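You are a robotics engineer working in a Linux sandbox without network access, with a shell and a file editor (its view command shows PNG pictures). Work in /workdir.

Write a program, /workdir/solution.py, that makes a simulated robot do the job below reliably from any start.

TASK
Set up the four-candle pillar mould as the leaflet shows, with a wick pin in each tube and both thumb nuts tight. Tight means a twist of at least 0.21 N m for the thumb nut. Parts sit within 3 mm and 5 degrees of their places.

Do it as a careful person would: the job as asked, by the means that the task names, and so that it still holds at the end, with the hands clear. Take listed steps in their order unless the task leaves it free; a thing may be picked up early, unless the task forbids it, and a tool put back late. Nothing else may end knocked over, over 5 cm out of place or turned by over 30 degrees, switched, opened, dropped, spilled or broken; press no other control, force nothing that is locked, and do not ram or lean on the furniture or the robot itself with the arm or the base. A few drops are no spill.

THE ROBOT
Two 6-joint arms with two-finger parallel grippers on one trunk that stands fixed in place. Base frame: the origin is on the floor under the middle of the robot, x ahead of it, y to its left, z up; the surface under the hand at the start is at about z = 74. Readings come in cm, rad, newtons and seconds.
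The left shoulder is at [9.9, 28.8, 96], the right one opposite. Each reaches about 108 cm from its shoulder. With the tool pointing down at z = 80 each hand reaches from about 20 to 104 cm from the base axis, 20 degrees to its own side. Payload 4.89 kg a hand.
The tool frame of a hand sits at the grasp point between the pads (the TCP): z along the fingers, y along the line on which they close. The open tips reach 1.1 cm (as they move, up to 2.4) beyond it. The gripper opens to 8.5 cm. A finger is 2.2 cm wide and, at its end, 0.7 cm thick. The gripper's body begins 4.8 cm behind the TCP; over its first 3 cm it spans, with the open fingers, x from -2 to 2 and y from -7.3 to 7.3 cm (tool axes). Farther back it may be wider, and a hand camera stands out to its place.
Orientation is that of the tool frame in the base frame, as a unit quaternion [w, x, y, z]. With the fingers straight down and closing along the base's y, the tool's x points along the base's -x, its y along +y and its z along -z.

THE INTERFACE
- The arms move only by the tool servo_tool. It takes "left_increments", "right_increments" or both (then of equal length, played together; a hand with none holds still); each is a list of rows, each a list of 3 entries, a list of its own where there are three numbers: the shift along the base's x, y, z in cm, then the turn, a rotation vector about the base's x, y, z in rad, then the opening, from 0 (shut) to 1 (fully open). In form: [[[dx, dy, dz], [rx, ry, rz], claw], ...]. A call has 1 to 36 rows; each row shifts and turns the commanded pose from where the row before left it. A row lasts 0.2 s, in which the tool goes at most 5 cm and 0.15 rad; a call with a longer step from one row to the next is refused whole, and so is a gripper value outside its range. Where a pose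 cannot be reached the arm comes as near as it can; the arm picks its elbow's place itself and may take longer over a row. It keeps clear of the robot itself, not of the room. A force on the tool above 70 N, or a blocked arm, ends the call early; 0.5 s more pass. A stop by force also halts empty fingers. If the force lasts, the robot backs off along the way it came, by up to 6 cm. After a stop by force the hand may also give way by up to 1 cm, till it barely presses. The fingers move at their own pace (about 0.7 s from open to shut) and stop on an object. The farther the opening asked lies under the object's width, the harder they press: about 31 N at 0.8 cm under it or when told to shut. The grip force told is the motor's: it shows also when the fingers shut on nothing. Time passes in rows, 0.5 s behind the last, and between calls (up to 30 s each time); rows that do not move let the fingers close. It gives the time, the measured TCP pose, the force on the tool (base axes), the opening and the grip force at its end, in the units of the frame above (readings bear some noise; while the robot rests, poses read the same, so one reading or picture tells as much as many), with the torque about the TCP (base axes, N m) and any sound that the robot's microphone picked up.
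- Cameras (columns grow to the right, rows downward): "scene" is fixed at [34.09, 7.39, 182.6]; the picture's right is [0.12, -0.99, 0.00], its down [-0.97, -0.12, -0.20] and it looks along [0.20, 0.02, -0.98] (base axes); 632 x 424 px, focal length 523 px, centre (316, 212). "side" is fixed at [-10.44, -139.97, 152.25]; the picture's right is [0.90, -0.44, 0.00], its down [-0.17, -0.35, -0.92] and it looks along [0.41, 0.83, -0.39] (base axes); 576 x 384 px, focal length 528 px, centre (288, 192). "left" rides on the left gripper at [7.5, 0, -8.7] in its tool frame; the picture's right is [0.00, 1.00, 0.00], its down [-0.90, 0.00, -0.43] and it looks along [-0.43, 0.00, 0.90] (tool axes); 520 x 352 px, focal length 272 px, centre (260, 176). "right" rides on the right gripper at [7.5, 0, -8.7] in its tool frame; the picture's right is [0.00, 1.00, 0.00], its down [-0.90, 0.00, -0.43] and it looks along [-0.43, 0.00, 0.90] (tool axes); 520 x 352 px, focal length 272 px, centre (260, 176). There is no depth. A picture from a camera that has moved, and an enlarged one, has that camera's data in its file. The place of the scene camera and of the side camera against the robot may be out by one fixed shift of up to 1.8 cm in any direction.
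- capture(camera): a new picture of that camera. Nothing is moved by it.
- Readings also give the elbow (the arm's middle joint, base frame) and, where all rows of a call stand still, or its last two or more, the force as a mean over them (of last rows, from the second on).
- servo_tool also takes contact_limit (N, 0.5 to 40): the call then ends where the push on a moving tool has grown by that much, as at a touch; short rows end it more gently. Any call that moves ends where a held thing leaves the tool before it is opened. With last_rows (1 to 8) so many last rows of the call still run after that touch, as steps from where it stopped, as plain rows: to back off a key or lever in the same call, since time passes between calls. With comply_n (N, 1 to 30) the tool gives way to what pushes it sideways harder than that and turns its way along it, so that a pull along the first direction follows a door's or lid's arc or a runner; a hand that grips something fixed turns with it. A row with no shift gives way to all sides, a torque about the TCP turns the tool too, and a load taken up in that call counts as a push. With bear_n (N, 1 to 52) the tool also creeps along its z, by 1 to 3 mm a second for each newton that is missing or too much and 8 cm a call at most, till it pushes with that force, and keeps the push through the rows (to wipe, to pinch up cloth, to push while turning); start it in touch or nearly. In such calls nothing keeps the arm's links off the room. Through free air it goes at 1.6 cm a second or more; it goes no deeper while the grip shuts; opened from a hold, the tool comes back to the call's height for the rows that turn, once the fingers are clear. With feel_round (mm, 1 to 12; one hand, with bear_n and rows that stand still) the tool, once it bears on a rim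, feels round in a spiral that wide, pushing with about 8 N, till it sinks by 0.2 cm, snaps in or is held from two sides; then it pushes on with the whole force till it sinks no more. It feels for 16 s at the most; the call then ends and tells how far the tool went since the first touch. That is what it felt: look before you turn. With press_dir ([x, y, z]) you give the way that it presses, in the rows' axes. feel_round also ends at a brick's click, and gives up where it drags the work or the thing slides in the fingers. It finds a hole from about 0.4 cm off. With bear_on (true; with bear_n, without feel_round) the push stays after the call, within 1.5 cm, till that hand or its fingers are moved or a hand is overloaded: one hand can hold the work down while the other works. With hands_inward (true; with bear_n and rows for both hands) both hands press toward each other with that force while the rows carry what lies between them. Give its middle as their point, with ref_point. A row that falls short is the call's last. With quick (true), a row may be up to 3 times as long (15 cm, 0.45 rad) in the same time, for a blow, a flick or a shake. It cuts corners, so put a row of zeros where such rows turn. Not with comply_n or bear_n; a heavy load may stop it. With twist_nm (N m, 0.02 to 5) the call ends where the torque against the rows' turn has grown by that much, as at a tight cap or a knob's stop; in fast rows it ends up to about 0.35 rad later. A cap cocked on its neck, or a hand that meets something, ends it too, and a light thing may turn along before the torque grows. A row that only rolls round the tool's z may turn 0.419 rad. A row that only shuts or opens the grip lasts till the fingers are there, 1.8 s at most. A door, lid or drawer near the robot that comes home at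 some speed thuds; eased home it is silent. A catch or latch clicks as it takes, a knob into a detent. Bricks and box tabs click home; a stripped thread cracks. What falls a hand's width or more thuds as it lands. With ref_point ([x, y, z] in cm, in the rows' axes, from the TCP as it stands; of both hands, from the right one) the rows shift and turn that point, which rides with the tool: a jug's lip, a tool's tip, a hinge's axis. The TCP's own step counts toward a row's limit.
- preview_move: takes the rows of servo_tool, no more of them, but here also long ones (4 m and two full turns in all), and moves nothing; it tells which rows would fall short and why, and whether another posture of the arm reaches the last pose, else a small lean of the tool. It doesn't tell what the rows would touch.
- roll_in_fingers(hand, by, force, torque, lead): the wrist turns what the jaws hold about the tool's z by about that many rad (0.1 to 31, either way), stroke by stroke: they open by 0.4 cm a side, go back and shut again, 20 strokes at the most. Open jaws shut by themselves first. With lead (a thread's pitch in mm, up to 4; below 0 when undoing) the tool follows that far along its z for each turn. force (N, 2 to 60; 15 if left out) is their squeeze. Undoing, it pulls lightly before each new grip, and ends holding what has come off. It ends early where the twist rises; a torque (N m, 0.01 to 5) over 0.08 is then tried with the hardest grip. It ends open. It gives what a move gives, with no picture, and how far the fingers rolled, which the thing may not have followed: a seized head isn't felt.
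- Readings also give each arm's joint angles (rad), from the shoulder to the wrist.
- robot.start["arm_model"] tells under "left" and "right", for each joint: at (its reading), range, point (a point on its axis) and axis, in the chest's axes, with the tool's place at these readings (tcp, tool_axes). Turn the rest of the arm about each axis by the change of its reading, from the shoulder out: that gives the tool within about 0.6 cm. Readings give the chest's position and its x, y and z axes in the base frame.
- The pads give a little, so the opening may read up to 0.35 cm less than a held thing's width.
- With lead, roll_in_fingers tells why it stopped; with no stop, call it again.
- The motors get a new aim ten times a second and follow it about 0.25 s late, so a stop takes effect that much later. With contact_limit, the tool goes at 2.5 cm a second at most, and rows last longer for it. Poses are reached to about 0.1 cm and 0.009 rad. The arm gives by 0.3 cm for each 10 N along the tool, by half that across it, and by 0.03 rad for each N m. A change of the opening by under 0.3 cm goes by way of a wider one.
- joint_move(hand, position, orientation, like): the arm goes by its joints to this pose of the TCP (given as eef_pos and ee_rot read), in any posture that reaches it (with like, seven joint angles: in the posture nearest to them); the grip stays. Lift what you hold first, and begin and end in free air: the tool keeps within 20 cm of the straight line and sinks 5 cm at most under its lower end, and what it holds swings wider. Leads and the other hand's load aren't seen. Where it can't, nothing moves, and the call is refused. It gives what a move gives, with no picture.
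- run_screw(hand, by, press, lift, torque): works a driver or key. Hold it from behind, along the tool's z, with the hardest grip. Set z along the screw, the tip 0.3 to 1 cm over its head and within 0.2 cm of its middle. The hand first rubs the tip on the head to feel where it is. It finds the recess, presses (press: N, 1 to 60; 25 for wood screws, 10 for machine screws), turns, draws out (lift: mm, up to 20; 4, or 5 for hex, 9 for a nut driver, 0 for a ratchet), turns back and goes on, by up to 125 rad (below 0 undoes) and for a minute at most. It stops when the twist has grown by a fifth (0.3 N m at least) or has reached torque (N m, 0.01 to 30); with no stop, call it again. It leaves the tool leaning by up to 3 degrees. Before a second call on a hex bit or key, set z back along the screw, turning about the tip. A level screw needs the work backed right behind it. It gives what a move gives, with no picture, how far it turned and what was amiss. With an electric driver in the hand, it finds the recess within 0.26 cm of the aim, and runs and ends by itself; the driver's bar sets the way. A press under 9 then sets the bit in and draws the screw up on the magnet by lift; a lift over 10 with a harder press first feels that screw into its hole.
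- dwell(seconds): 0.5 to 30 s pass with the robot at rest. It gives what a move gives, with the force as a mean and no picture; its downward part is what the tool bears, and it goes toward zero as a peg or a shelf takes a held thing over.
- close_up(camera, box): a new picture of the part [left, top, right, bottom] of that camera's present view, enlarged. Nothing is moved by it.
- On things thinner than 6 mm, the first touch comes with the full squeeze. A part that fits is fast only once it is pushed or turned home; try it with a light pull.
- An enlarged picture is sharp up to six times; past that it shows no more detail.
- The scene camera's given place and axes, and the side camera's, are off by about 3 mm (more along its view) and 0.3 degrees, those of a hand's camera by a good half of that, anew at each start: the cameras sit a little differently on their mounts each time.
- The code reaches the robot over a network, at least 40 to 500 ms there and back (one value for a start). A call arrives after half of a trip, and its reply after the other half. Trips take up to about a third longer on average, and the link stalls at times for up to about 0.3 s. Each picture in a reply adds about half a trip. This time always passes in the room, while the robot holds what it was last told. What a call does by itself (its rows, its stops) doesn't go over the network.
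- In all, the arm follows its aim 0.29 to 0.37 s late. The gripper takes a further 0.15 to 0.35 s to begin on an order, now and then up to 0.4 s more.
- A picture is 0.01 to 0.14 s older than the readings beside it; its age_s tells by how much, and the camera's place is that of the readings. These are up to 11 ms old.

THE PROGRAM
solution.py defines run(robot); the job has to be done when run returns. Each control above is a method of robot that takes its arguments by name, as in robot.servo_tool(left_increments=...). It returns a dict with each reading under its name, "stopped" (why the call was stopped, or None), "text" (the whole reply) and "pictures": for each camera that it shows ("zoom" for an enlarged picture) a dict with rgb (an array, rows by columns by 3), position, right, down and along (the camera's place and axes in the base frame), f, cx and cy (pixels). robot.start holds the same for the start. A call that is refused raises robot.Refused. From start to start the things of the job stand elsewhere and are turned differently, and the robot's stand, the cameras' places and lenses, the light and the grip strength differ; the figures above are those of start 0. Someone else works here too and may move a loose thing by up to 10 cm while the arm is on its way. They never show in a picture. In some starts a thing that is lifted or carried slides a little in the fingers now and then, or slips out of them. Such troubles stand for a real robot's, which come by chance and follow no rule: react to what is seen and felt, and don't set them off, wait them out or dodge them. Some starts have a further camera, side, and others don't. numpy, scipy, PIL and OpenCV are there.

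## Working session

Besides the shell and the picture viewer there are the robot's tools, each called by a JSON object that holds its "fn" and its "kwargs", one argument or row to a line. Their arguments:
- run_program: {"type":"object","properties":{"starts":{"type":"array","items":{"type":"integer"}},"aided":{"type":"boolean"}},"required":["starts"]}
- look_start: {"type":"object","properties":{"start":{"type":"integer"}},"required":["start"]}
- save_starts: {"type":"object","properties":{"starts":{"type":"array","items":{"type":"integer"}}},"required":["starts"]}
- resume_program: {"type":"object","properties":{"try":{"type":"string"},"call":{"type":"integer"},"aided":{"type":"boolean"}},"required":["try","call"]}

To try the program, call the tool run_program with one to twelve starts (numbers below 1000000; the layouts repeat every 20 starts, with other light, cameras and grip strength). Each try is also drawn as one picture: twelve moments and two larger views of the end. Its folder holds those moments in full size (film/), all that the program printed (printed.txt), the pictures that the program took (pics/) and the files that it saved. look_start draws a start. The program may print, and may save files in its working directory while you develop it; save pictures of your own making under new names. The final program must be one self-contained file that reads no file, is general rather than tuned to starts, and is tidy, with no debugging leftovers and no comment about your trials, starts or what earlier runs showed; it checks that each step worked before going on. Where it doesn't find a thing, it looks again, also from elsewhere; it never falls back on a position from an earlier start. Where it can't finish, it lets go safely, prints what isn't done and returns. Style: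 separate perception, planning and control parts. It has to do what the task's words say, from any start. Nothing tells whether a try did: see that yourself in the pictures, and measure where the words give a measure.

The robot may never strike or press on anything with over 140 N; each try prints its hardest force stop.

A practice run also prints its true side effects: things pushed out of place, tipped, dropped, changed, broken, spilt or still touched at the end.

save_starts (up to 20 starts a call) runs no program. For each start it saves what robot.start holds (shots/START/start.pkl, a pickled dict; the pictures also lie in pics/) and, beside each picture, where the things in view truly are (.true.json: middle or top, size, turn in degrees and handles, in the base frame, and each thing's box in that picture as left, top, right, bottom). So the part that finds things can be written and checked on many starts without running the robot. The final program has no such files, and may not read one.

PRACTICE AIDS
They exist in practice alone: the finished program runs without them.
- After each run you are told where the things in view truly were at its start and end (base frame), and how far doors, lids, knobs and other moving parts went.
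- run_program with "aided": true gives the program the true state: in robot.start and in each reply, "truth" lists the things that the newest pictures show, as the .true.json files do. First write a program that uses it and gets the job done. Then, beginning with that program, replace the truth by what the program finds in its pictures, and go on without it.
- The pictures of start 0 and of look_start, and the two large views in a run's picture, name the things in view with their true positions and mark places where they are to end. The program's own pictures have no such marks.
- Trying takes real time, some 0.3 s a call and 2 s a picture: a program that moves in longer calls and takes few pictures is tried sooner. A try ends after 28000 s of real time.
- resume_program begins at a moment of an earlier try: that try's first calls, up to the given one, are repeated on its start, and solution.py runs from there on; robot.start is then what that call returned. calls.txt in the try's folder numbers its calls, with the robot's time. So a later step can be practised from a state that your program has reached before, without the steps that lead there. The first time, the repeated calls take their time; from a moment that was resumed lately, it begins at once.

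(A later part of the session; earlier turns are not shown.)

View /workdir/dev/m_scene0.png

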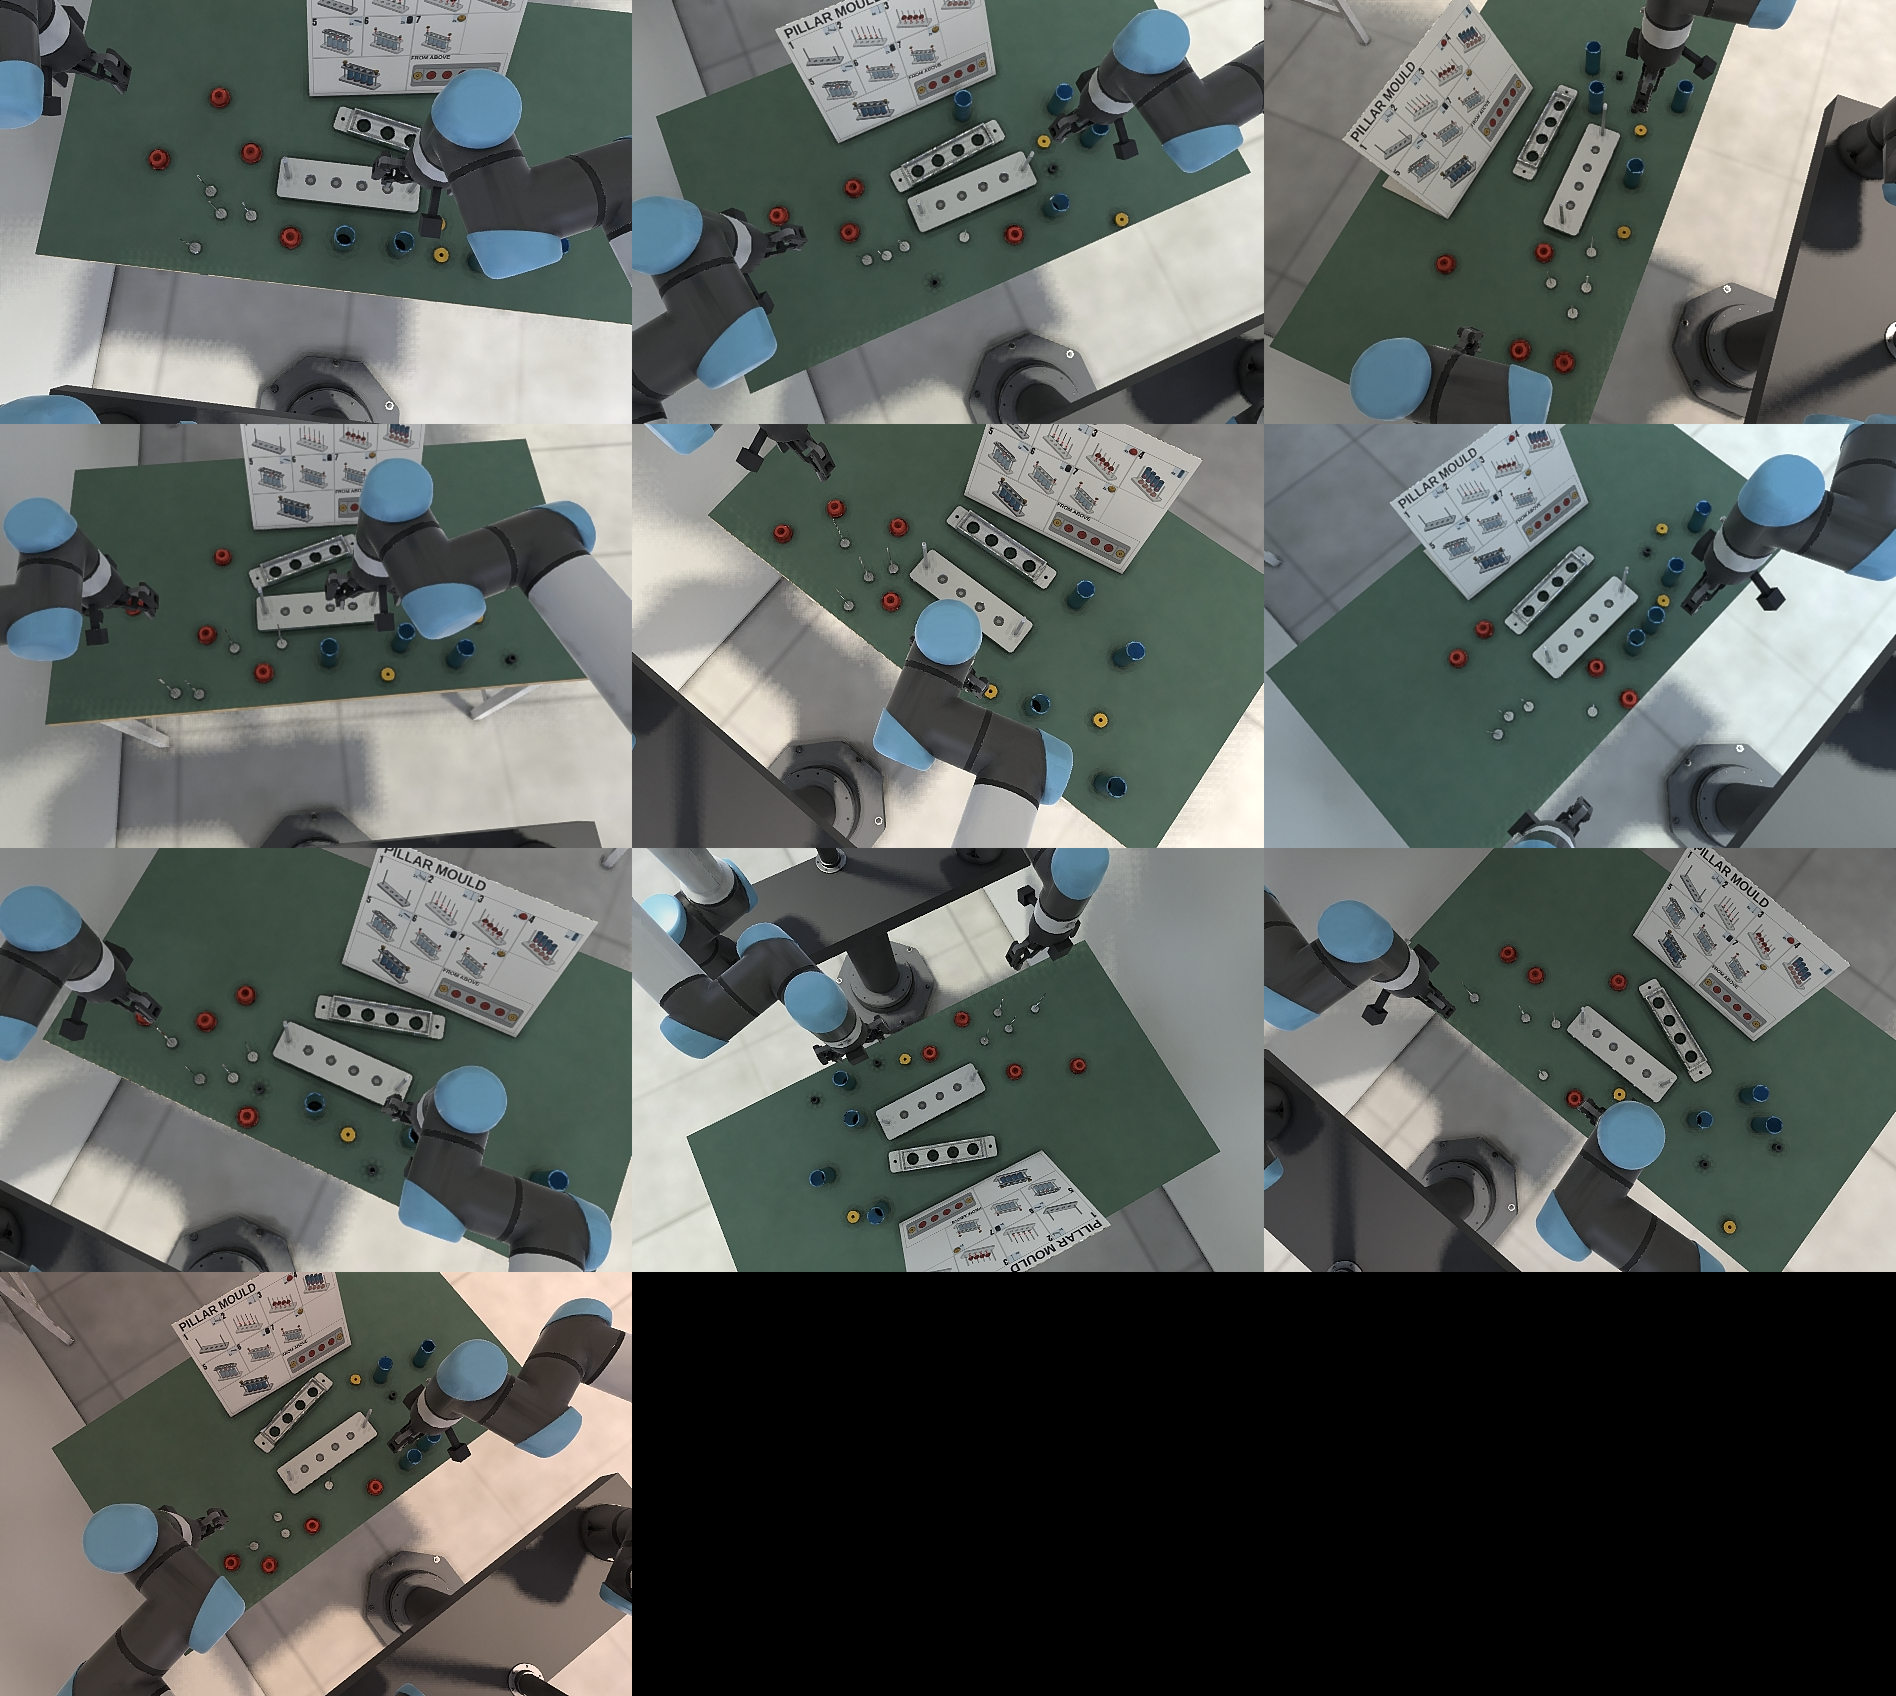

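View /workdir/dev/m_scene1.png

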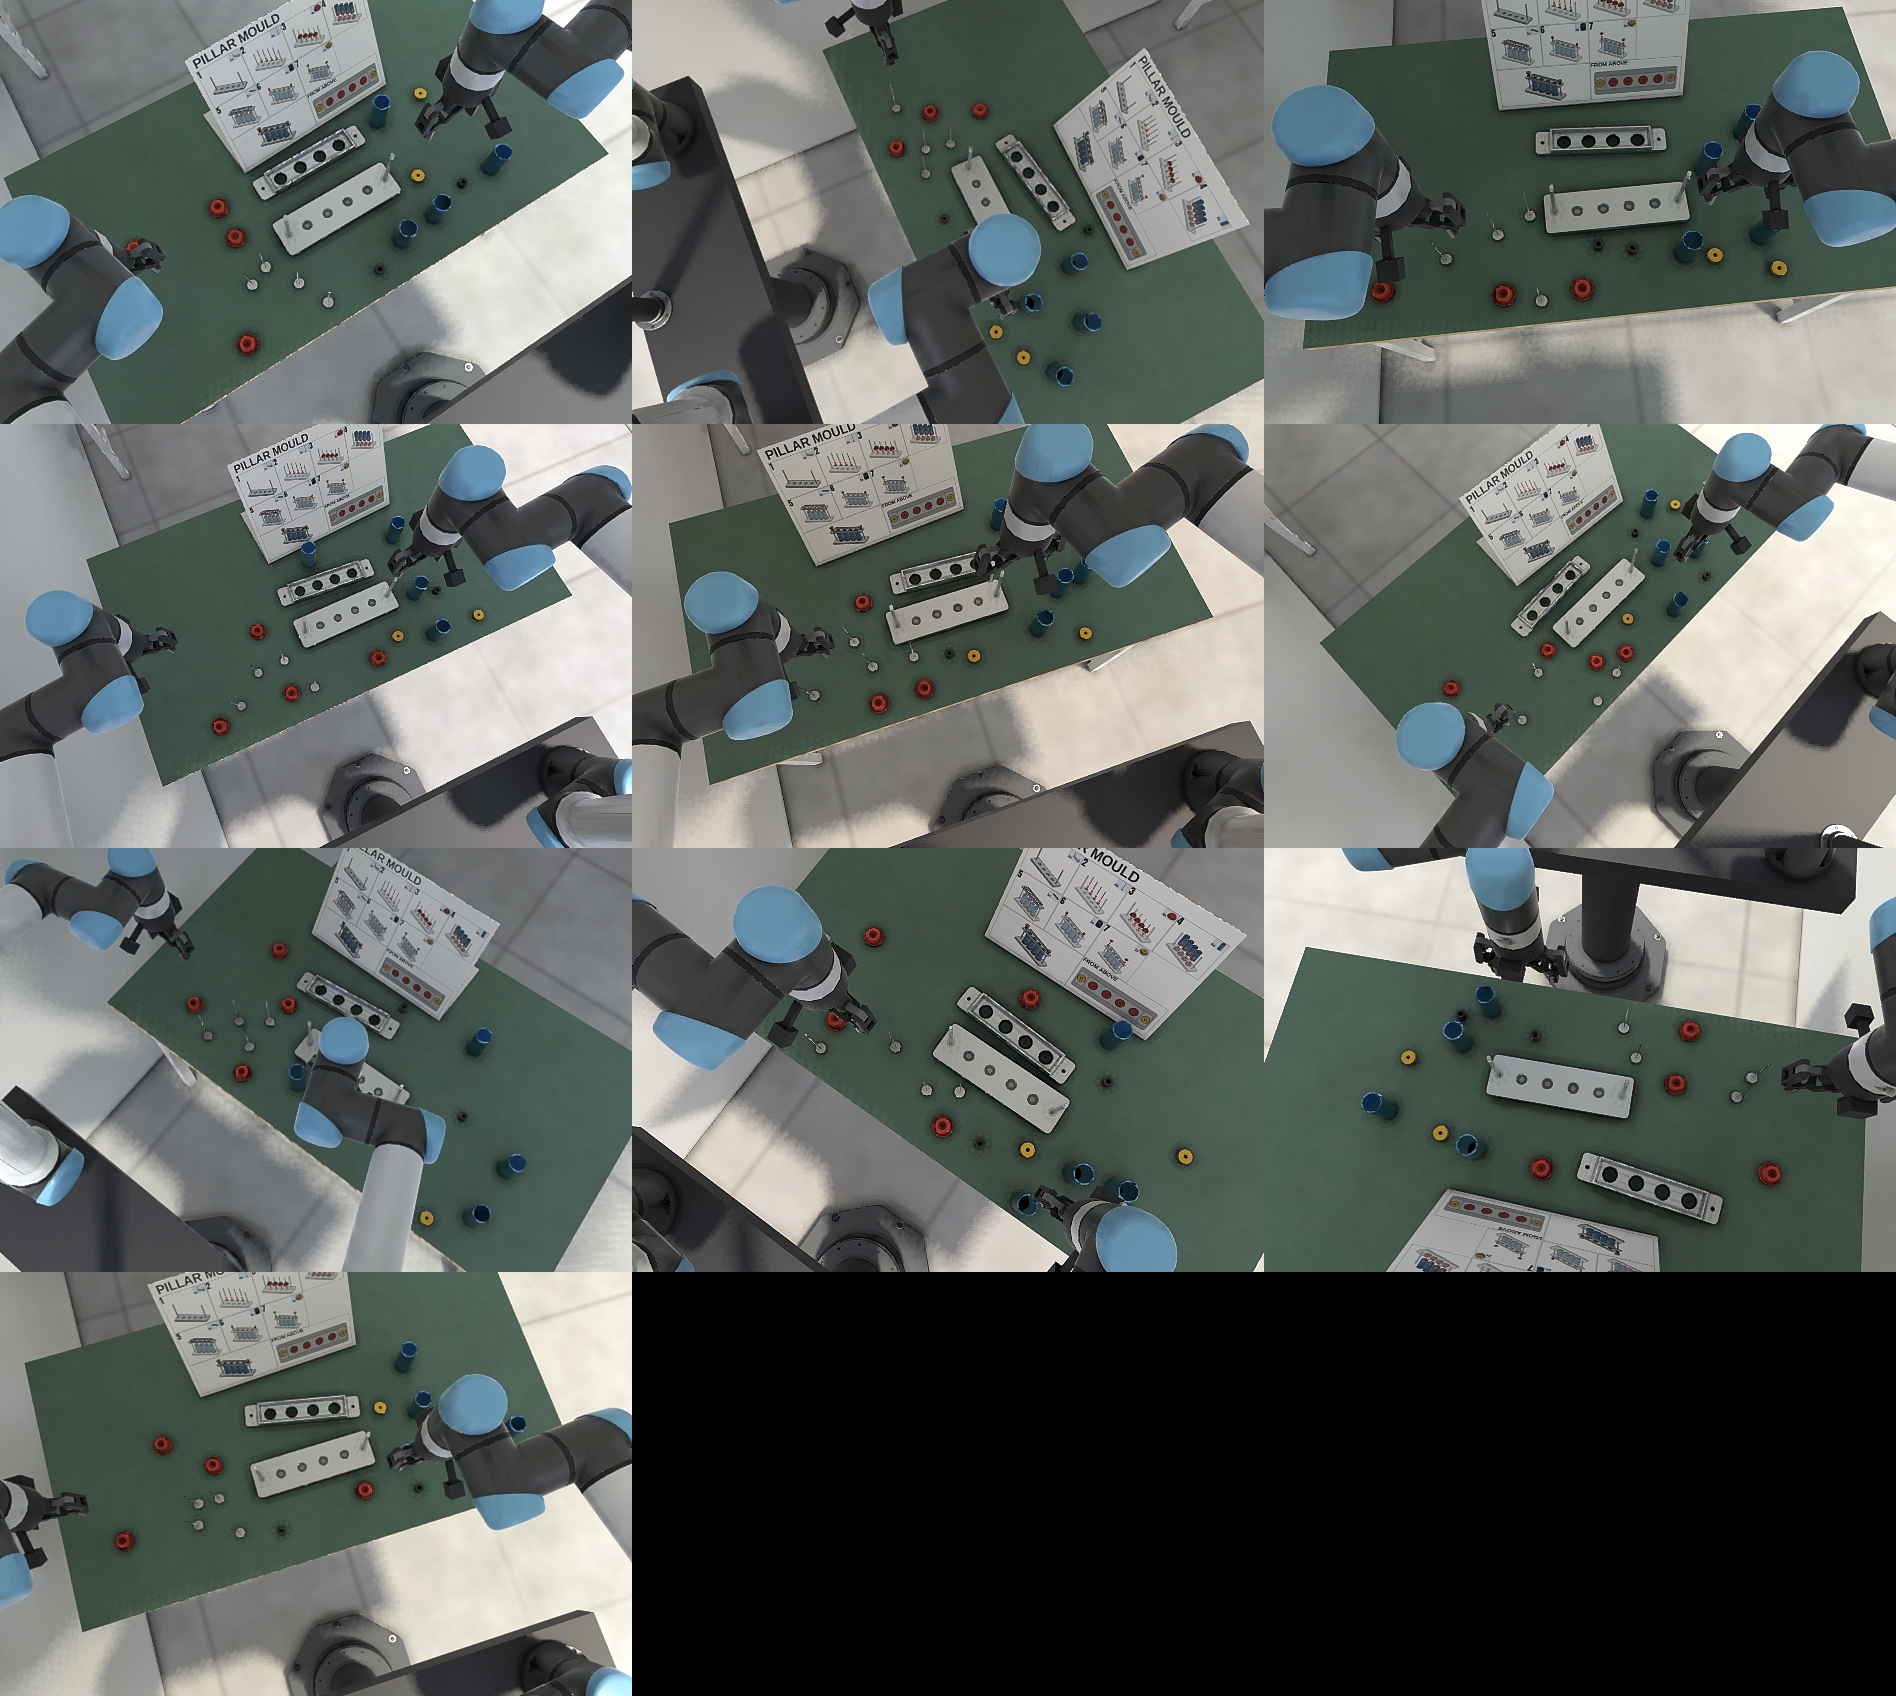

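```bash
cd /workdir; cat > solution.py <<'E'
import numpy as np, pickle
from scipy.spatial.transform import Rotation as Rot
from PIL import Image
def pose(r,h):
    q=r[h+'_ee_rot']; return np.array(r[h+'_eef_pos']), Rot.from_quat([q[1],q[2],q[3],q[0]])
def run(robot):
    st={'r':robot.start}
    def go(h,p,R,g=1.0):
        p0,R0=pose(st['r'],h)
        d=np.array(p)-p0; w=(R*R0.inv()).as_rotvec()
        n=int(max(1,np.ceil(np.linalg.norm(d)/4),np.ceil(np.linalg.norm(w)/.14)))
        st['r']=robot.servo_tool(**{h+'_increments':[[list(d/n),list(w/n),g]]*n+[[[0,0,0],[0,0,0],g]]})
        print(st['r']['text'], list(st['r']['pictures']))
    D=Rot.from_quat([0,1,0,0])
    r=robot.close_up(camera='scene',box=[140,0,370,150])
    print(r['text'], {k:(v if k!='rgb' else v.shape) for k,v in r['pictures']['zoom'].items()})
    go('right',[60,-45,110],D)
    # look at the leaflet
    go('left',[75,5,104],Rot.from_euler('y',-25,degrees=True)*D)
    robot.capture(camera='left')
    robot.close_up(camera='left',box=[130,0,390,176])
    go('left',[75,5,110],Rot.from_euler('y',-35,degrees=True)*D)
    robot.close_up(camera='left',box=[0,0,520,352])
    for b in ([100,20,260,130],[260,20,420,130],[100,110,260,220],[260,110,420,220]):
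        robot.close_up(camera='left',box=b)
E
```

```text
(no output)
```

{"fn": "run_program", "kwargs": {
  "starts": [1],
  "aided": true
}}

```text
start 1: the program ran to its end; ended at 9 s after 11 calls; force stops 0; side effects: none; picture: runs/002_start1/film.png
truly, at the start (base frame, cm): wick pin middle [63.0, 27.5, 80.6], turned -103.0 degrees; mould seal middle [70.5, 28.9, 75.0], turned -76.0 degrees; mould tube middle [86.9, -6.7, 78.5], turned 79.0 degrees; wick pin middle [62.1, 23.0, 80.6], turned -114.0 degrees; mould seal middle [80.7, 42.6, 75.0], turned -114.0 degrees; mould tube middle [79.3, -28.3, 78.5], turned -111.0 degrees; wick pin middle [62.4, 18.5, 80.6], turned -70.0 degrees; mould seal middle [79.9, 24.1, 75.0], turned -29.0 degrees; mould tube middle [56.9, -16.4, 78.5], turned 148.0 degrees; wick pin middle [59.0, 5.0, 80.6], turned -113.0 degrees; mould seal middle [54.9, -5.8, 75.0], turned 118.0 degrees; mould tube middle [68.7, -31.9, 78.5], turned 37.0 degrees; pouring trough middle [78.4, 0.7, 75.1], turned -85.0 degrees; spacer sleeve middle [52.2, 15.3, 75.0], turned 158.0 degrees; spacer sleeve middle [65.5, -20.6, 75.0], turned -56.0 degrees; thumb nut middle [48.2, -29.9, 74.8], turned 82.0 degrees
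truly, at the end (base frame, cm): wick pin middle [63.0, 27.5, 80.6], turned -103.0 degrees; mould seal middle [70.5, 28.9, 75.0], turned -76.0 degrees; mould tube middle [86.9, -6.7, 78.5], turned 79.0 degrees; wick pin middle [62.1, 23.0, 80.6], turned -114.0 degrees; mould seal middle [80.7, 42.6, 75.0], turned -114.0 degrees; mould tube middle [79.3, -28.3, 78.5], turned -111.0 degrees; wick pin middle [62.4, 18.5, 80.6], turned -70.0 degrees; mould seal middle [79.9, 24.1, 75.0], turned -29.0 degrees; mould tube middle [56.9, -16.4, 78.5], turned 148.0 degrees; wick pin middle [59.0, 5.0, 80.6], turned -113.0 degrees; mould seal middle [54.9, -5.8, 75.0], turned 118.0 degrees; mould tube middle [68.7, -31.9, 78.5], turned 37.0 degrees; pouring trough middle [78.4, 0.7, 75.1], turned -85.0 degrees; spacer sleeve middle [52.2, 15.3, 75.0], turned 158.0 degrees; spacer sleeve middle [65.5, -20.6, 75.0], turned -56.0 degrees; thumb nut middle [48.2, -29.9, 74.8], turned 82.0 degrees
.9168,  0.    ]), 'down': array([-0.9033,  0.3935, -0.1707]), 'along': array([ 0.1565, -0.0682, -0.9853]), 'f': 1251.1, 'cx': 483.6, 'cy': 582.5, 'age_s': 0.04, 'rgb': (424, 632, 3)}
t: 2.7
left_eef_pos: [65.5, 36.96, 107.46]
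left_ee_rot: [0.0, 0.0, 1.0, 0.0]
left_ft_force: [1.2, 0.6, -0.2]
left_wrist_torque: [0.01, 0.01, -0.01]
left_finger_gap: 8.5
left_grasp_force: 0.1
left_joint angles: [-0.141, 0.223, 0.0, 1.496, 1.719, 1.571, -0.143]
left_elbow: [15.5, 42.65, 137.38]
right_eef_pos: [59.68, -45.06, 109.72]
right_ee_rot: [0.0, 0.0, 1.0, 0.0]
right_ft_force: [0.0, 0.8, 0.5]
right_wrist_torque: [-0.02, 0.0, 0.01]
right_finger_gap: 8.51
right_grasp_force: 0.1
right_joint angles: [-0.309, 0.073, 0.0, 1.613, 1.686, 1.569, -0.309]
right_elbow: [9.44, -42.46, 138.4]
right joints allow a turn about the tool's z of: [3.316, -2.618]
chest position: [-0.0, 0.0, 96.01]
chest axes: [[1.0, -0.0001, 0.0], [0.0001, 1.0, -0.0001], [0.0, 0.0001, 1.0]] []
t: 5.5
left_eef_pos: [74.96, 4.83, 104.05]
left_ee_rot: [0.217, -0.001, 0.976, -0.002]
left_ft_force: [0.0, -0.1, -0.6]
left_wrist_torque: [0.0, 0.02, -0.02]
left_finger_gap: 8.5
left_grasp_force: 0.0
left_joint angles: [0.37, 0.525, 0.0, 1.325, 2.262, 1.723, 0.339]
left_elbow: [25.25, 34.1, 133.04]
right_eef_pos: [59.67, -45.08, 109.72]
right_ee_rot: [0.0, 0.0, 1.0, 0.0]
right_ft_force: [0.5, 0.0, -0.4]
right_wrist_torque: [-0.03, 0.03, 0.02]
right_finger_gap: 8.51
right_grasp_force: 0.1
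right_joint angles: [-0.309, 0.073, 0.0, 1.611, 1.684, 1.571, -0.309]
right_elbow: [9.44, -42.46, 138.4]
left joints allow a turn about the tool's z of: [3.316, -2.618]
chest position: [-0.0, 0.0, 96.01]
chest axes: [[1.0, -0.0001, 0.0], [0.0001, 1.0, -0.0001], [0.0, 0.0001, 1.0]] []
t: 7.6
left_eef_pos: [74.97, 5.2, 110.0]
left_ee_rot: [0.299, 0.001, 0.954, 0.003]
left_ft_force: [0.2, -0.1, -1.0]
left_wrist_torque: [-0.03, 0.0, 0.02]
left_finger_gap: 8.5
left_grasp_force: 0.1
left_joint angles: [0.386, 0.454, 0.0, 1.368, 2.393, 1.792, 0.319]
left_elbow: [22.94, 34.5, 134.02]
right_eef_pos: [59.68, -45.1, 109.71]
right_ee_rot: [0.0, 0.0, 1.0, 0.0]
right_ft_force: [0.3, 0.3, -0.7]
right_wrist_torque: [0.01, 0.05, 0.01]
right_finger_gap: 8.51
right_grasp_force: 0.1
right_joint angles: [-0.309, 0.073, 0.0, 1.611, 1.684, 1.571, -0.309]
right_elbow: [9.44, -42.46, 138.4]
left joints allow a turn about the tool's z of: [3.316, -2.618]
chest position: [-0.0, 0.0, 96.01]
chest axes: [[1.0, 0.0, -0.0001], [0.0, 1.0, 0.0], [0.0001, 0.0, 1.0]] []
```

```bash
cd /workdir; ls -R runs/002_start1; cat runs/002_start1/calls.txt; head -30 runs/002_start1/printed.txt
```

```text
runs/002_start1:
calls.txt
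film
film.png
pics
printed.txt
solution.py

runs/002_start1/film:
00_0s.png
01_0s.png
02_0s.png
03_6s.png
04_6s.png
05_6s.png
06_6s.png
07_6s.png
08_6s.png
09_9s.png
10_9s.png
11_9s.png

runs/002_start1/pics:
000_left.json
000_left.png
000_right.json
000_right.png
000_scene.json
000_scene.png
000_side.json
000_side.png
001_zoom.json
001_zoom.png
005_left.json
005_left.png
006_zoom.json
006_zoom.png
008_zoom.json
008_zoom.png
009_zoom.json
009_zoom.png
010_zoom.json
010_zoom.png
011_zoom.json
011_zoom.png
012_zoom.json
012_zoom.png
1 0.1 s close_up
2 2.7 s servo_tool
3 5.5 s servo_tool
4 5.7 s capture
5 6.0 s close_up
6 7.6 s servo_tool
7 7.8 s close_up
8 8.0 s close_up
9 8.3 s close_up
10 8.6 s close_up
11 8.9 s close_up
2.75 times; it has an f, cx and cy of its own {'position': array([ 49.17,  12.87, 180.09]), 'right': array([-0.3994, -0.9168,  0.    ]), 'down': array([-0.9033,  0.3935, -0.1707]), 'along': array([ 0.1565, -0.0682, -0.9853]), 'f': 1251.1, 'cx': 483.6, 'cy': 582.5, 'age_s': 0.04, 'rgb': (424, 632, 3)}
t: 2.7
left_eef_pos: [65.5, 36.96, 107.46]
left_ee_rot: [0.0, 0.0, 1.0, 0.0]
left_ft_force: [1.2, 0.6, -0.2]
left_wrist_torque: [0.01, 0.01, -0.01]
left_finger_gap: 8.5
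left_grasp_force: 0.1
left_joint angles: [-0.141, 0.223, 0.0, 1.496, 1.719, 1.571, -0.143]
left_elbow: [15.5, 42.65, 137.38]
right_eef_pos: [59.68, -45.06, 109.72]
right_ee_rot: [0.0, 0.0, 1.0, 0.0]
right_ft_force: [0.0, 0.8, 0.5]
right_wrist_torque: [-0.02, 0.0, 0.01]
right_finger_gap: 8.51
right_grasp_force: 0.1
right_joint angles: [-0.309, 0.073, 0.0, 1.613, 1.686, 1.569, -0.309]
right_elbow: [9.44, -42.46, 138.4]
right joints allow a turn about the tool's z of: [3.316, -2.618]
chest position: [-0.0, 0.0, 96.01]
chest axes: [[1.0, -0.0001, 0.0], [0.0001, 1.0, -0.0001], [0.0, 0.0001, 1.0]] []
t: 5.5
left_eef_pos: [74.96, 4.83, 104.05]
left_ee_rot: [0.217, -0.001, 0.976, -0.002]
left_ft_force: [0.0, -0.1, -0.6]
left_wrist_torque: [0.0, 0.02, -0.02]
left_finger_gap: 8.5
left_grasp_force: 0.0
left_joint angles: [0.37, 0.525, 0.0, 1.325, 2.262, 1.723, 0.339]
left_elbow: [25.25, 34.1, 133.04]
```

View /workdir/runs/002_start1/pics/001_zoom.png

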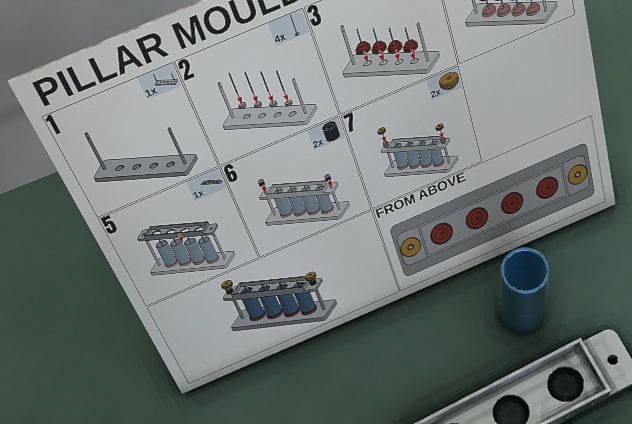

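View /workdir/runs/002_start1/pics/008_zoom.png

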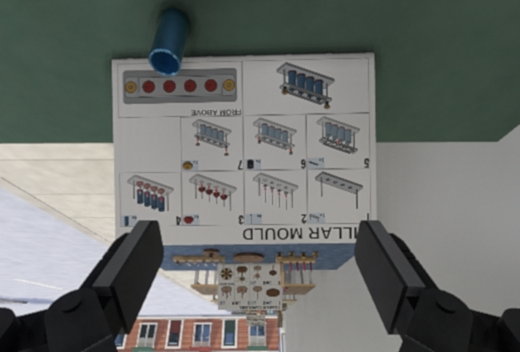

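```bash
cd /workdir; cat > solution.py <<'E'
import numpy as np, pickle
from scipy.spatial.transform import Rotation as Rot
from PIL import Image
def pose(r,h):
    q=r[h+'_ee_rot']; return np.array(r[h+'_eef_pos']), Rot.from_quat([q[1],q[2],q[3],q[0]])
def proj(c,P):
    d=np.array(P)-c['position']; z=d@c['along']
    return np.array([c['cx']+c['f']*(d@c['right'])/z, c['cy']+c['f']*(d@c['down'])/z]), z
def run(robot):
    st={'r':robot.start}
    def go(h,p,R,g=1.0):
        p0,R0=pose(st['r'],h)
        d=np.array(p)-p0; w=(R*R0.inv()).as_rotvec()
        n=int(max(1,np.ceil(np.linalg.norm(d)/4),np.ceil(np.linalg.norm(w)/.14)))
        st['r']=robot.servo_tool(**{h+'_increments':[[list(d/n),list(w/n),g]]*n+[[[0,0,0],[0,0,0],g]]*2})
        print(st['r']['stopped'], pose(st['r'],h)[0])
    def zoom(h,P,half,name,c=None):
        c=c or robot.capture(camera=h)['pictures'][h]
        u,z=proj(c,P); s=max(half*c['f']/z,29)
        b=[int(u[0]-s*1.48),int(u[1]-s),int(u[0]+s*1.48),int(u[1]+s)]
        try:
            p=robot.close_up(camera=h,box=b)['pictures']['zoom']
            Image.fromarray(p['rgb']).save(name+'.png'); pickle.dump(p,open(name+'.pkl','wb'))
        except robot.Refused as e: print(name,b,e)
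        return c
    D=Rot.from_quat([0,1,0,0])
    go('right',[60,-45,110],D)
    go('left',[88,5,108],Rot.from_euler('y',-20,degrees=True)*D)
    robot.capture(camera='left')
    for i,b in enumerate(([20,90,260,250],[260,90,500,250],[20,0,260,160],[260,0,500,160])):
        p=robot.close_up(camera='left',box=b)['pictures']['zoom']
        Image.fromarray(p['rgb'][::-1,::-1]).save(f'leaf{i}.png')
    go('left',[63,27,104],D)
    go('left',[60,27,92],D)
    c=zoom('left',[70.5,28.9,75],3,'seal_a')
    zoom('left',[63,27.5,74.5],3,'pin_a',c)
    go('left',[55,27,96],Rot.from_euler('y',-25,degrees=True)*D)
    c=zoom('left',[80,24,75],3,'seal_b')
    zoom('left',[63,27.5,84],7,'pin_b',c)
    go('left',[60,45,110],D)
    go('right',[66,-3,100],D)
    go('right',[66,-3,96],D)
    c=zoom('right',[69,-3,75],4,'base_a')
    zoom('right',[78.4,0,75],4,'tr_a',c)
    zoom('right',[78.4,-10,75],4,'tr_b',c)
    zoom('right',[68,-12,82],8,'stud_a',c)
    go('right',[58,-24,96],D)
    go('right',[58,-24,88],D)
    c=zoom('right',[65.5,-20.6,75],2,'sp_a')
    zoom('right',[71,-20.6,75],4,'nut_a',c)
    go('right',[66,-32,92],D)
    c=zoom('right',[68.7,-31.9,80],5,'tube_a')
    zoom('right',[79.3,-28.3,80],6,'tube_b',c)
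    for n,P,hf in (('s_tr',[78.4,0.7,76],8),('s_base',[68,0,80],10),('s_nut',[48.2,-29.9,75],3),('s_seal',[54.9,-5.8,75],3),('s_pin',[59,5,80],8)):
        zoom('side',P,hf,n,robot.start['pictures']['side'])
E
```

```text
(no output)
```

{"fn": "run_program", "kwargs": {
  "starts": [1]
}}

```text
start 1: the program ran to its end; ended at 37 s after 38 calls; force stops 0; side effects: none; picture: runs/003_start1/film.png
truly, at the start (base frame, cm): wick pin middle [63.0, 27.5, 80.6], turned -103.0 degrees; mould seal middle [70.5, 28.9, 75.0], turned -76.0 degrees; mould tube middle [86.9, -6.7, 78.5], turned 79.0 degrees; wick pin middle [62.1, 23.0, 80.6], turned -114.0 degrees; mould seal middle [80.7, 42.6, 75.0], turned -114.0 degrees; mould tube middle [79.3, -28.3, 78.5], turned -111.0 degrees; wick pin middle [62.4, 18.5, 80.6], turned -70.0 degrees; mould seal middle [79.9, 24.1, 75.0], turned -29.0 degrees; mould tube middle [56.9, -16.4, 78.5], turned 148.0 degrees; wick pin middle [59.0, 5.0, 80.6], turned -113.0 degrees; mould seal middle [54.9, -5.8, 75.0], turned 118.0 degrees; mould tube middle [68.7, -31.9, 78.5], turned 37.0 degrees; pouring trough middle [78.4, 0.7, 75.1], turned -85.0 degrees; spacer sleeve middle [52.2, 15.3, 75.0], turned 158.0 degrees; spacer sleeve middle [65.5, -20.6, 75.0], turned -56.0 degrees; thumb nut middle [48.2, -29.9, 74.8], turned 82.0 degrees
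truly, at the end (base frame, cm): wick pin middle [63.0, 27.5, 80.6], turned -103.0 degrees; mould seal middle [70.5, 28.9, 75.0], turned -76.0 degrees; mould tube middle [86.9, -6.7, 78.5], turned 79.0 degrees; wick pin middle [62.1, 23.0, 80.6], turned -114.0 degrees; mould seal middle [80.7, 42.6, 75.0], turned -114.0 degrees; mould tube middle [79.3, -28.3, 78.5], turned -111.0 degrees; wick pin middle [62.4, 18.5, 80.6], turned -70.0 degrees; mould seal middle [79.9, 24.1, 75.0], turned -29.0 degrees; mould tube middle [56.9, -16.4, 78.5], turned 148.0 degrees; wick pin middle [59.0, 5.0, 80.6], turned -113.0 degrees; mould seal middle [54.9, -5.8, 75.0], turned 118.0 degrees; mould tube middle [68.7, -31.9, 78.5], turned 37.0 degrees; pouring trough middle [78.4, 0.7, 75.1], turned -85.0 degrees; spacer sleeve middle [52.2, 15.3, 75.0], turned 158.0 degrees; spacer sleeve middle [65.5, -20.6, 75.0], turned -56.0 degrees; thumb nut middle [48.2, -29.9, 74.8], turned 82.0 degrees
None [ 59.66 -45.08 109.72]
None [ 87.9    4.76 107.82]
None [ 63.05  27.24 104.21]
None [60.35 26.92 91.96]
None [54.84 27.07 96.02]
None [ 59.72  45.15 109.87]
None [ 66.36  -2.87 100.23]
None [65.98 -2.97 96.25]
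None [ 57.86 -24.04  95.95]
None [ 58.15 -23.93  87.98]
None [ 66.23 -31.92  91.78]
```

```bash
cd /workdir; ls runs/003_start1; cat > dev/mont.py <<'E'
import sys
from PIL import Image, ImageDraw
def mont(files,out,cols=3,scale=1.0):
    ims=[Image.open(f).convert('RGB') for f in files]
    w=int(max(i.size[0] for i in ims)*scale); h=int(max(i.size[1] for i in ims)*scale)
    rows=(len(ims)+cols-1)//cols
    M=Image.new('RGB',(w*cols,h*rows))
    for k,(i,f) in enumerate(zip(ims,files)):
        i=i.resize((int(i.size[0]*scale),int(i.size[1]*scale)),Image.LANCZOS)
        ImageDraw.Draw(i).text((3,3),f.split('/')[-1],fill=(255,255,0))
        M.paste(i,((k%cols)*w,(k//cols)*h))
    M.save(out)
if __name__=='__main__':
    mont(sys.argv[4:],sys.argv[1],int(sys.argv[2]),float(sys.argv[3]))
E
cd runs/003_start1; python3 ../../dev/mont.py ../../dev/m.png 2 1.3 leaf?.png;  python3 ../../dev/mont.py ../../dev/m2.png 3 1 seal_a.png seal_b.png pin_a.png pin_b.png base_a.png tr_a.png tr_b.png stud_a.png sp_a.png nut_a.png tube_a.png tube_b.png;  python3 ../../dev/mont.py ../../dev/m3.png 3 0.9 s_*.png
```

```text
base_a.pkl
base_a.png
calls.txt
film
film.png
leaf0.png
leaf1.png
leaf2.png
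leaf3.png
nut_a.pkl
nut_a.png
pics
pin_a.pkl
pin_a.png
pin_b.pkl
pin_b.png
printed.txt
s_base.pkl
s_base.png
s_nut.pkl
s_nut.png
s_pin.pkl
s_pin.png
s_seal.pkl
s_seal.png
s_tr.pkl
s_tr.png
seal_a.pkl
seal_a.png
seal_b.pkl
seal_b.png
solution.py
sp_a.pkl
sp_a.png
stud_a.pkl
stud_a.png
tr_a.pkl
tr_a.png
tr_b.pkl
tr_b.png
tube_a.pkl
tube_a.png
tube_b.pkl
tube_b.png
```

View /workdir/dev/m.png

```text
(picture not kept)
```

View /workdir/dev/m2.png

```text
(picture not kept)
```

View /workdir/dev/m3.png

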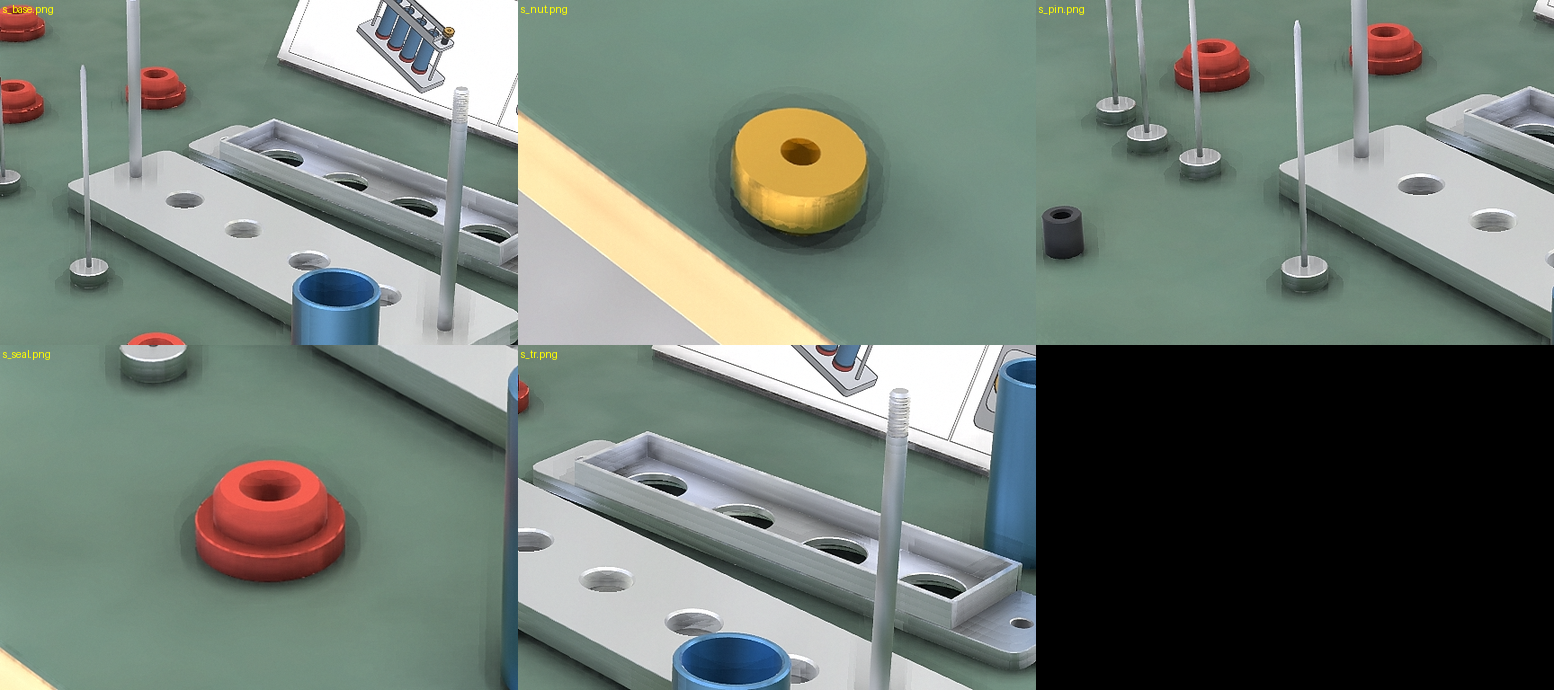

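```bash
cd /workdir; ls; ls runs runs/003_start1/pics | head -80; cat runs/003_start1/calls.txt | tail -5; python3 - <<'E'
import json
for f in ['scene','left','right','side']:
    d=json.load(open(f'/workdir/shots/1/pics/000_{f}.true.json'))
    print(f,[ (t['name']) for t in d['things']], [k for k in d])
E
```

```text
dev
pics
runs
shots
solution.py
start0
runs:
002_start1
003_start1

runs/003_start1/pics:
000_left.json
000_left.png
000_right.json
000_right.png
000_scene.json
000_scene.png
000_side.json
000_side.png
004_left.json
004_left.png
005_zoom.json
005_zoom.png
006_zoom.json
006_zoom.png
007_zoom.json
007_zoom.png
008_zoom.json
008_zoom.png
012_left.json
012_left.png
013_zoom.json
013_zoom.png
014_zoom.json
014_zoom.png
016_left.json
016_left.png
017_zoom.json
017_zoom.png
018_zoom.json
018_zoom.png
023_right.json
023_right.png
025_zoom.json
025_zoom.png
026_zoom.json
026_zoom.png
027_zoom.json
027_zoom.png
028_zoom.json
028_zoom.png
032_right.json
032_right.png
033_zoom.json
033_zoom.png
034_zoom.json
034_zoom.png
036_right.json
036_right.png
037_zoom.json
037_zoom.png
038_zoom.json
038_zoom.png
039_zoom.json
039_zoom.png
040_zoom.json
040_zoom.png
041_zoom.json
041_zoom.png
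043_zoom.json
043_zoom.png
044_zoom.json
044_zoom.png
34 35.3 s close_up
35 35.8 s close_up
36 36.2 s close_up
37 36.7 s close_up
38 37.2 s close_up
scene ['wick pin', 'mould seal', 'mould tube', 'wick pin', 'mould seal', 'mould tube', 'wick pin', 'mould seal', 'mould tube', 'wick pin', 'mould seal', 'mould tube', 'pouring trough', 'spacer sleeve', 'spacer sleeve', 'thumb nut'] ['time_s', 'things']
left ['wick pin', 'mould seal', 'mould tube', 'wick pin', 'mould seal', 'mould tube', 'wick pin', 'mould seal', 'mould tube', 'wick pin', 'mould seal', 'mould tube', 'pouring trough', 'spacer sleeve', 'spacer sleeve', 'thumb nut'] ['time_s', 'things']
right ['wick pin', 'mould seal', 'mould tube', 'wick pin', 'mould seal', 'mould tube', 'wick pin', 'mould seal', 'mould tube', 'wick pin', 'mould seal', 'mould tube', 'pouring trough', 'spacer sleeve', 'spacer sleeve', 'thumb nut'] ['time_s', 'things']
side ['wick pin', 'mould seal', 'mould tube', 'wick pin', 'mould seal', 'mould tube', 'wick pin', 'mould seal', 'mould tube', 'wick pin', 'mould seal', 'mould tube', 'pouring trough', 'spacer sleeve', 'spacer sleeve', 'thumb nut'] ['time_s', 'things']
```

{"fn": "look_start", "kwargs": {
  "start": 1
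}}

```text
t: 0.0
left_eef_pos: [65.49, 36.96, 107.46]
left_ee_rot: [0.0, 0.0, 1.0, 0.0]
left_ft_force: [0.7, -0.6, -0.2]
left_wrist_torque: [-0.01, 0.0, -0.01]
left_finger_gap: 8.5
left_grasp_force: 0.1
left_joint angles: [-0.143, 0.223, 0.0, 1.496, 1.719, 1.571, -0.143]
left_elbow: [15.5, 42.65, 137.38]
right_eef_pos: [66.12, -20.3, 101.92]
right_ee_rot: [0.0, 0.0, 1.0, 0.0]
right_ft_force: [0.2, -0.2, -0.9]
right_wrist_torque: [-0.02, -0.04, 0.06]
right_finger_gap: 8.51
right_grasp_force: 0.0
right_joint angles: [0.134, 0.349, 0.0, 1.475, 1.824, 1.571, 0.136]
right_elbow: [20.17, -39.45, 136.05]
chest position: [-0.0, 0.0, 96.01]
chest axes: [[1.0, -0.0002, 0.0], [0.0002, 1.0, 0.0], [0.0, 0.0, 1.0]]
pictures: runs/004_start1/pics/000_scene.png, runs/004_start1/pics/000_right.png, runs/004_start1/pics/000_left.png, runs/004_start1/pics/000_side.png
```

```bash
cd /workdir; cat > solution.py <<'E'
import numpy as np, pickle
from scipy.spatial.transform import Rotation as Rot
def pose(r,h):
    q=r[h+'_ee_rot']; return np.array(r[h+'_eef_pos']), Rot.from_quat([q[1],q[2],q[3],q[0]])
def run(robot):
    st={'r':robot.start}
    cmd={h:list(pose(robot.start,h)) for h in ('left','right')}
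    D=Rot.from_quat([0,1,0,0])
    Z=[0,0,0]
    def rep(h,tag,p,R):
        p1,R1=pose(st['r'],h)
        print(tag,'t',st['r']['t'],'err',np.round(p1-p,2),np.round((R1*R.inv()).as_rotvec(),3),'cmd-err',np.round(p1-cmd[h][0],2),st['r']['stopped'])
    def raw(h,p,R,g=1.0,step=4,tail=0):
        p0,R0=cmd[h]
        d=np.array(p)-p0; w=(R*R0.inv()).as_rotvec()
        n=int(max(1,np.ceil(np.linalg.norm(d)/step),np.ceil(np.linalg.norm(w)/.14)))
        st['r']=robot.servo_tool(**{h+'_increments':[[list(d/n),list(w/n),g]]*n+[[Z,Z,g]]*tail})
        cmd[h]=[np.array(p,float),R]
    def go(h,p,R,it=3):
        p=np.array(p,float)
        raw(h,p,R); rep(h,'go',p,R)
        st['r']=robot.dwell(seconds=0.6); rep(h,'  dwell',p,R)
        for i in range(it):
            p1,R1=pose(st['r'],h)
            raw(h,cmd[h][0]+p-p1,R*R1.inv()*cmd[h][1]); rep(h,'  fix',p,R)
    shots=[]
    def shot(h):
        r=robot.capture(camera=h)
        shots.append((h,r['pictures'][h],{k:v for k,v in st['r'].items() if k!='pictures'}))
        print(list(r.keys()))
    raw('left',[55,50,110],D)
    C=np.array([68,-0.5,80.])
    for yaw,tilt,dist in ((0,0,20),(60,0,20),(-60,0,20),(0,-20,20),(0,25,22),(100,10,22),(-100,10,22),(30,-30,22)):
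        R=Rot.from_euler('z',yaw,degrees=True)*Rot.from_euler('y',tilt,degrees=True)*D
        al=R.apply([-0.43,0,0.9]); cam=C-al*(dist+8); p=cam-R.apply([7.5,0,-8.7])
        p[2]=max(p[2],96)
        go('right',p,R,2); shot('right')
    pickle.dump(shots,open('shots.pkl','wb'))
    go('right',[60,-20,100],D,3)
    p0=pose(st['r'],'right')[0]
    for ax in range(3):
        for s in (0.05,0.05,0.05,0.05,-0.05,-0.05,-0.05,-0.05,-0.1,-0.1,0.2):
            d=np.zeros(3); d[ax]=s
            raw('right',cmd['right'][0]+d,cmd['right'][1]); rep('right',f'step {ax} {s}',p0,D)
E
```

```text
(no output)
```

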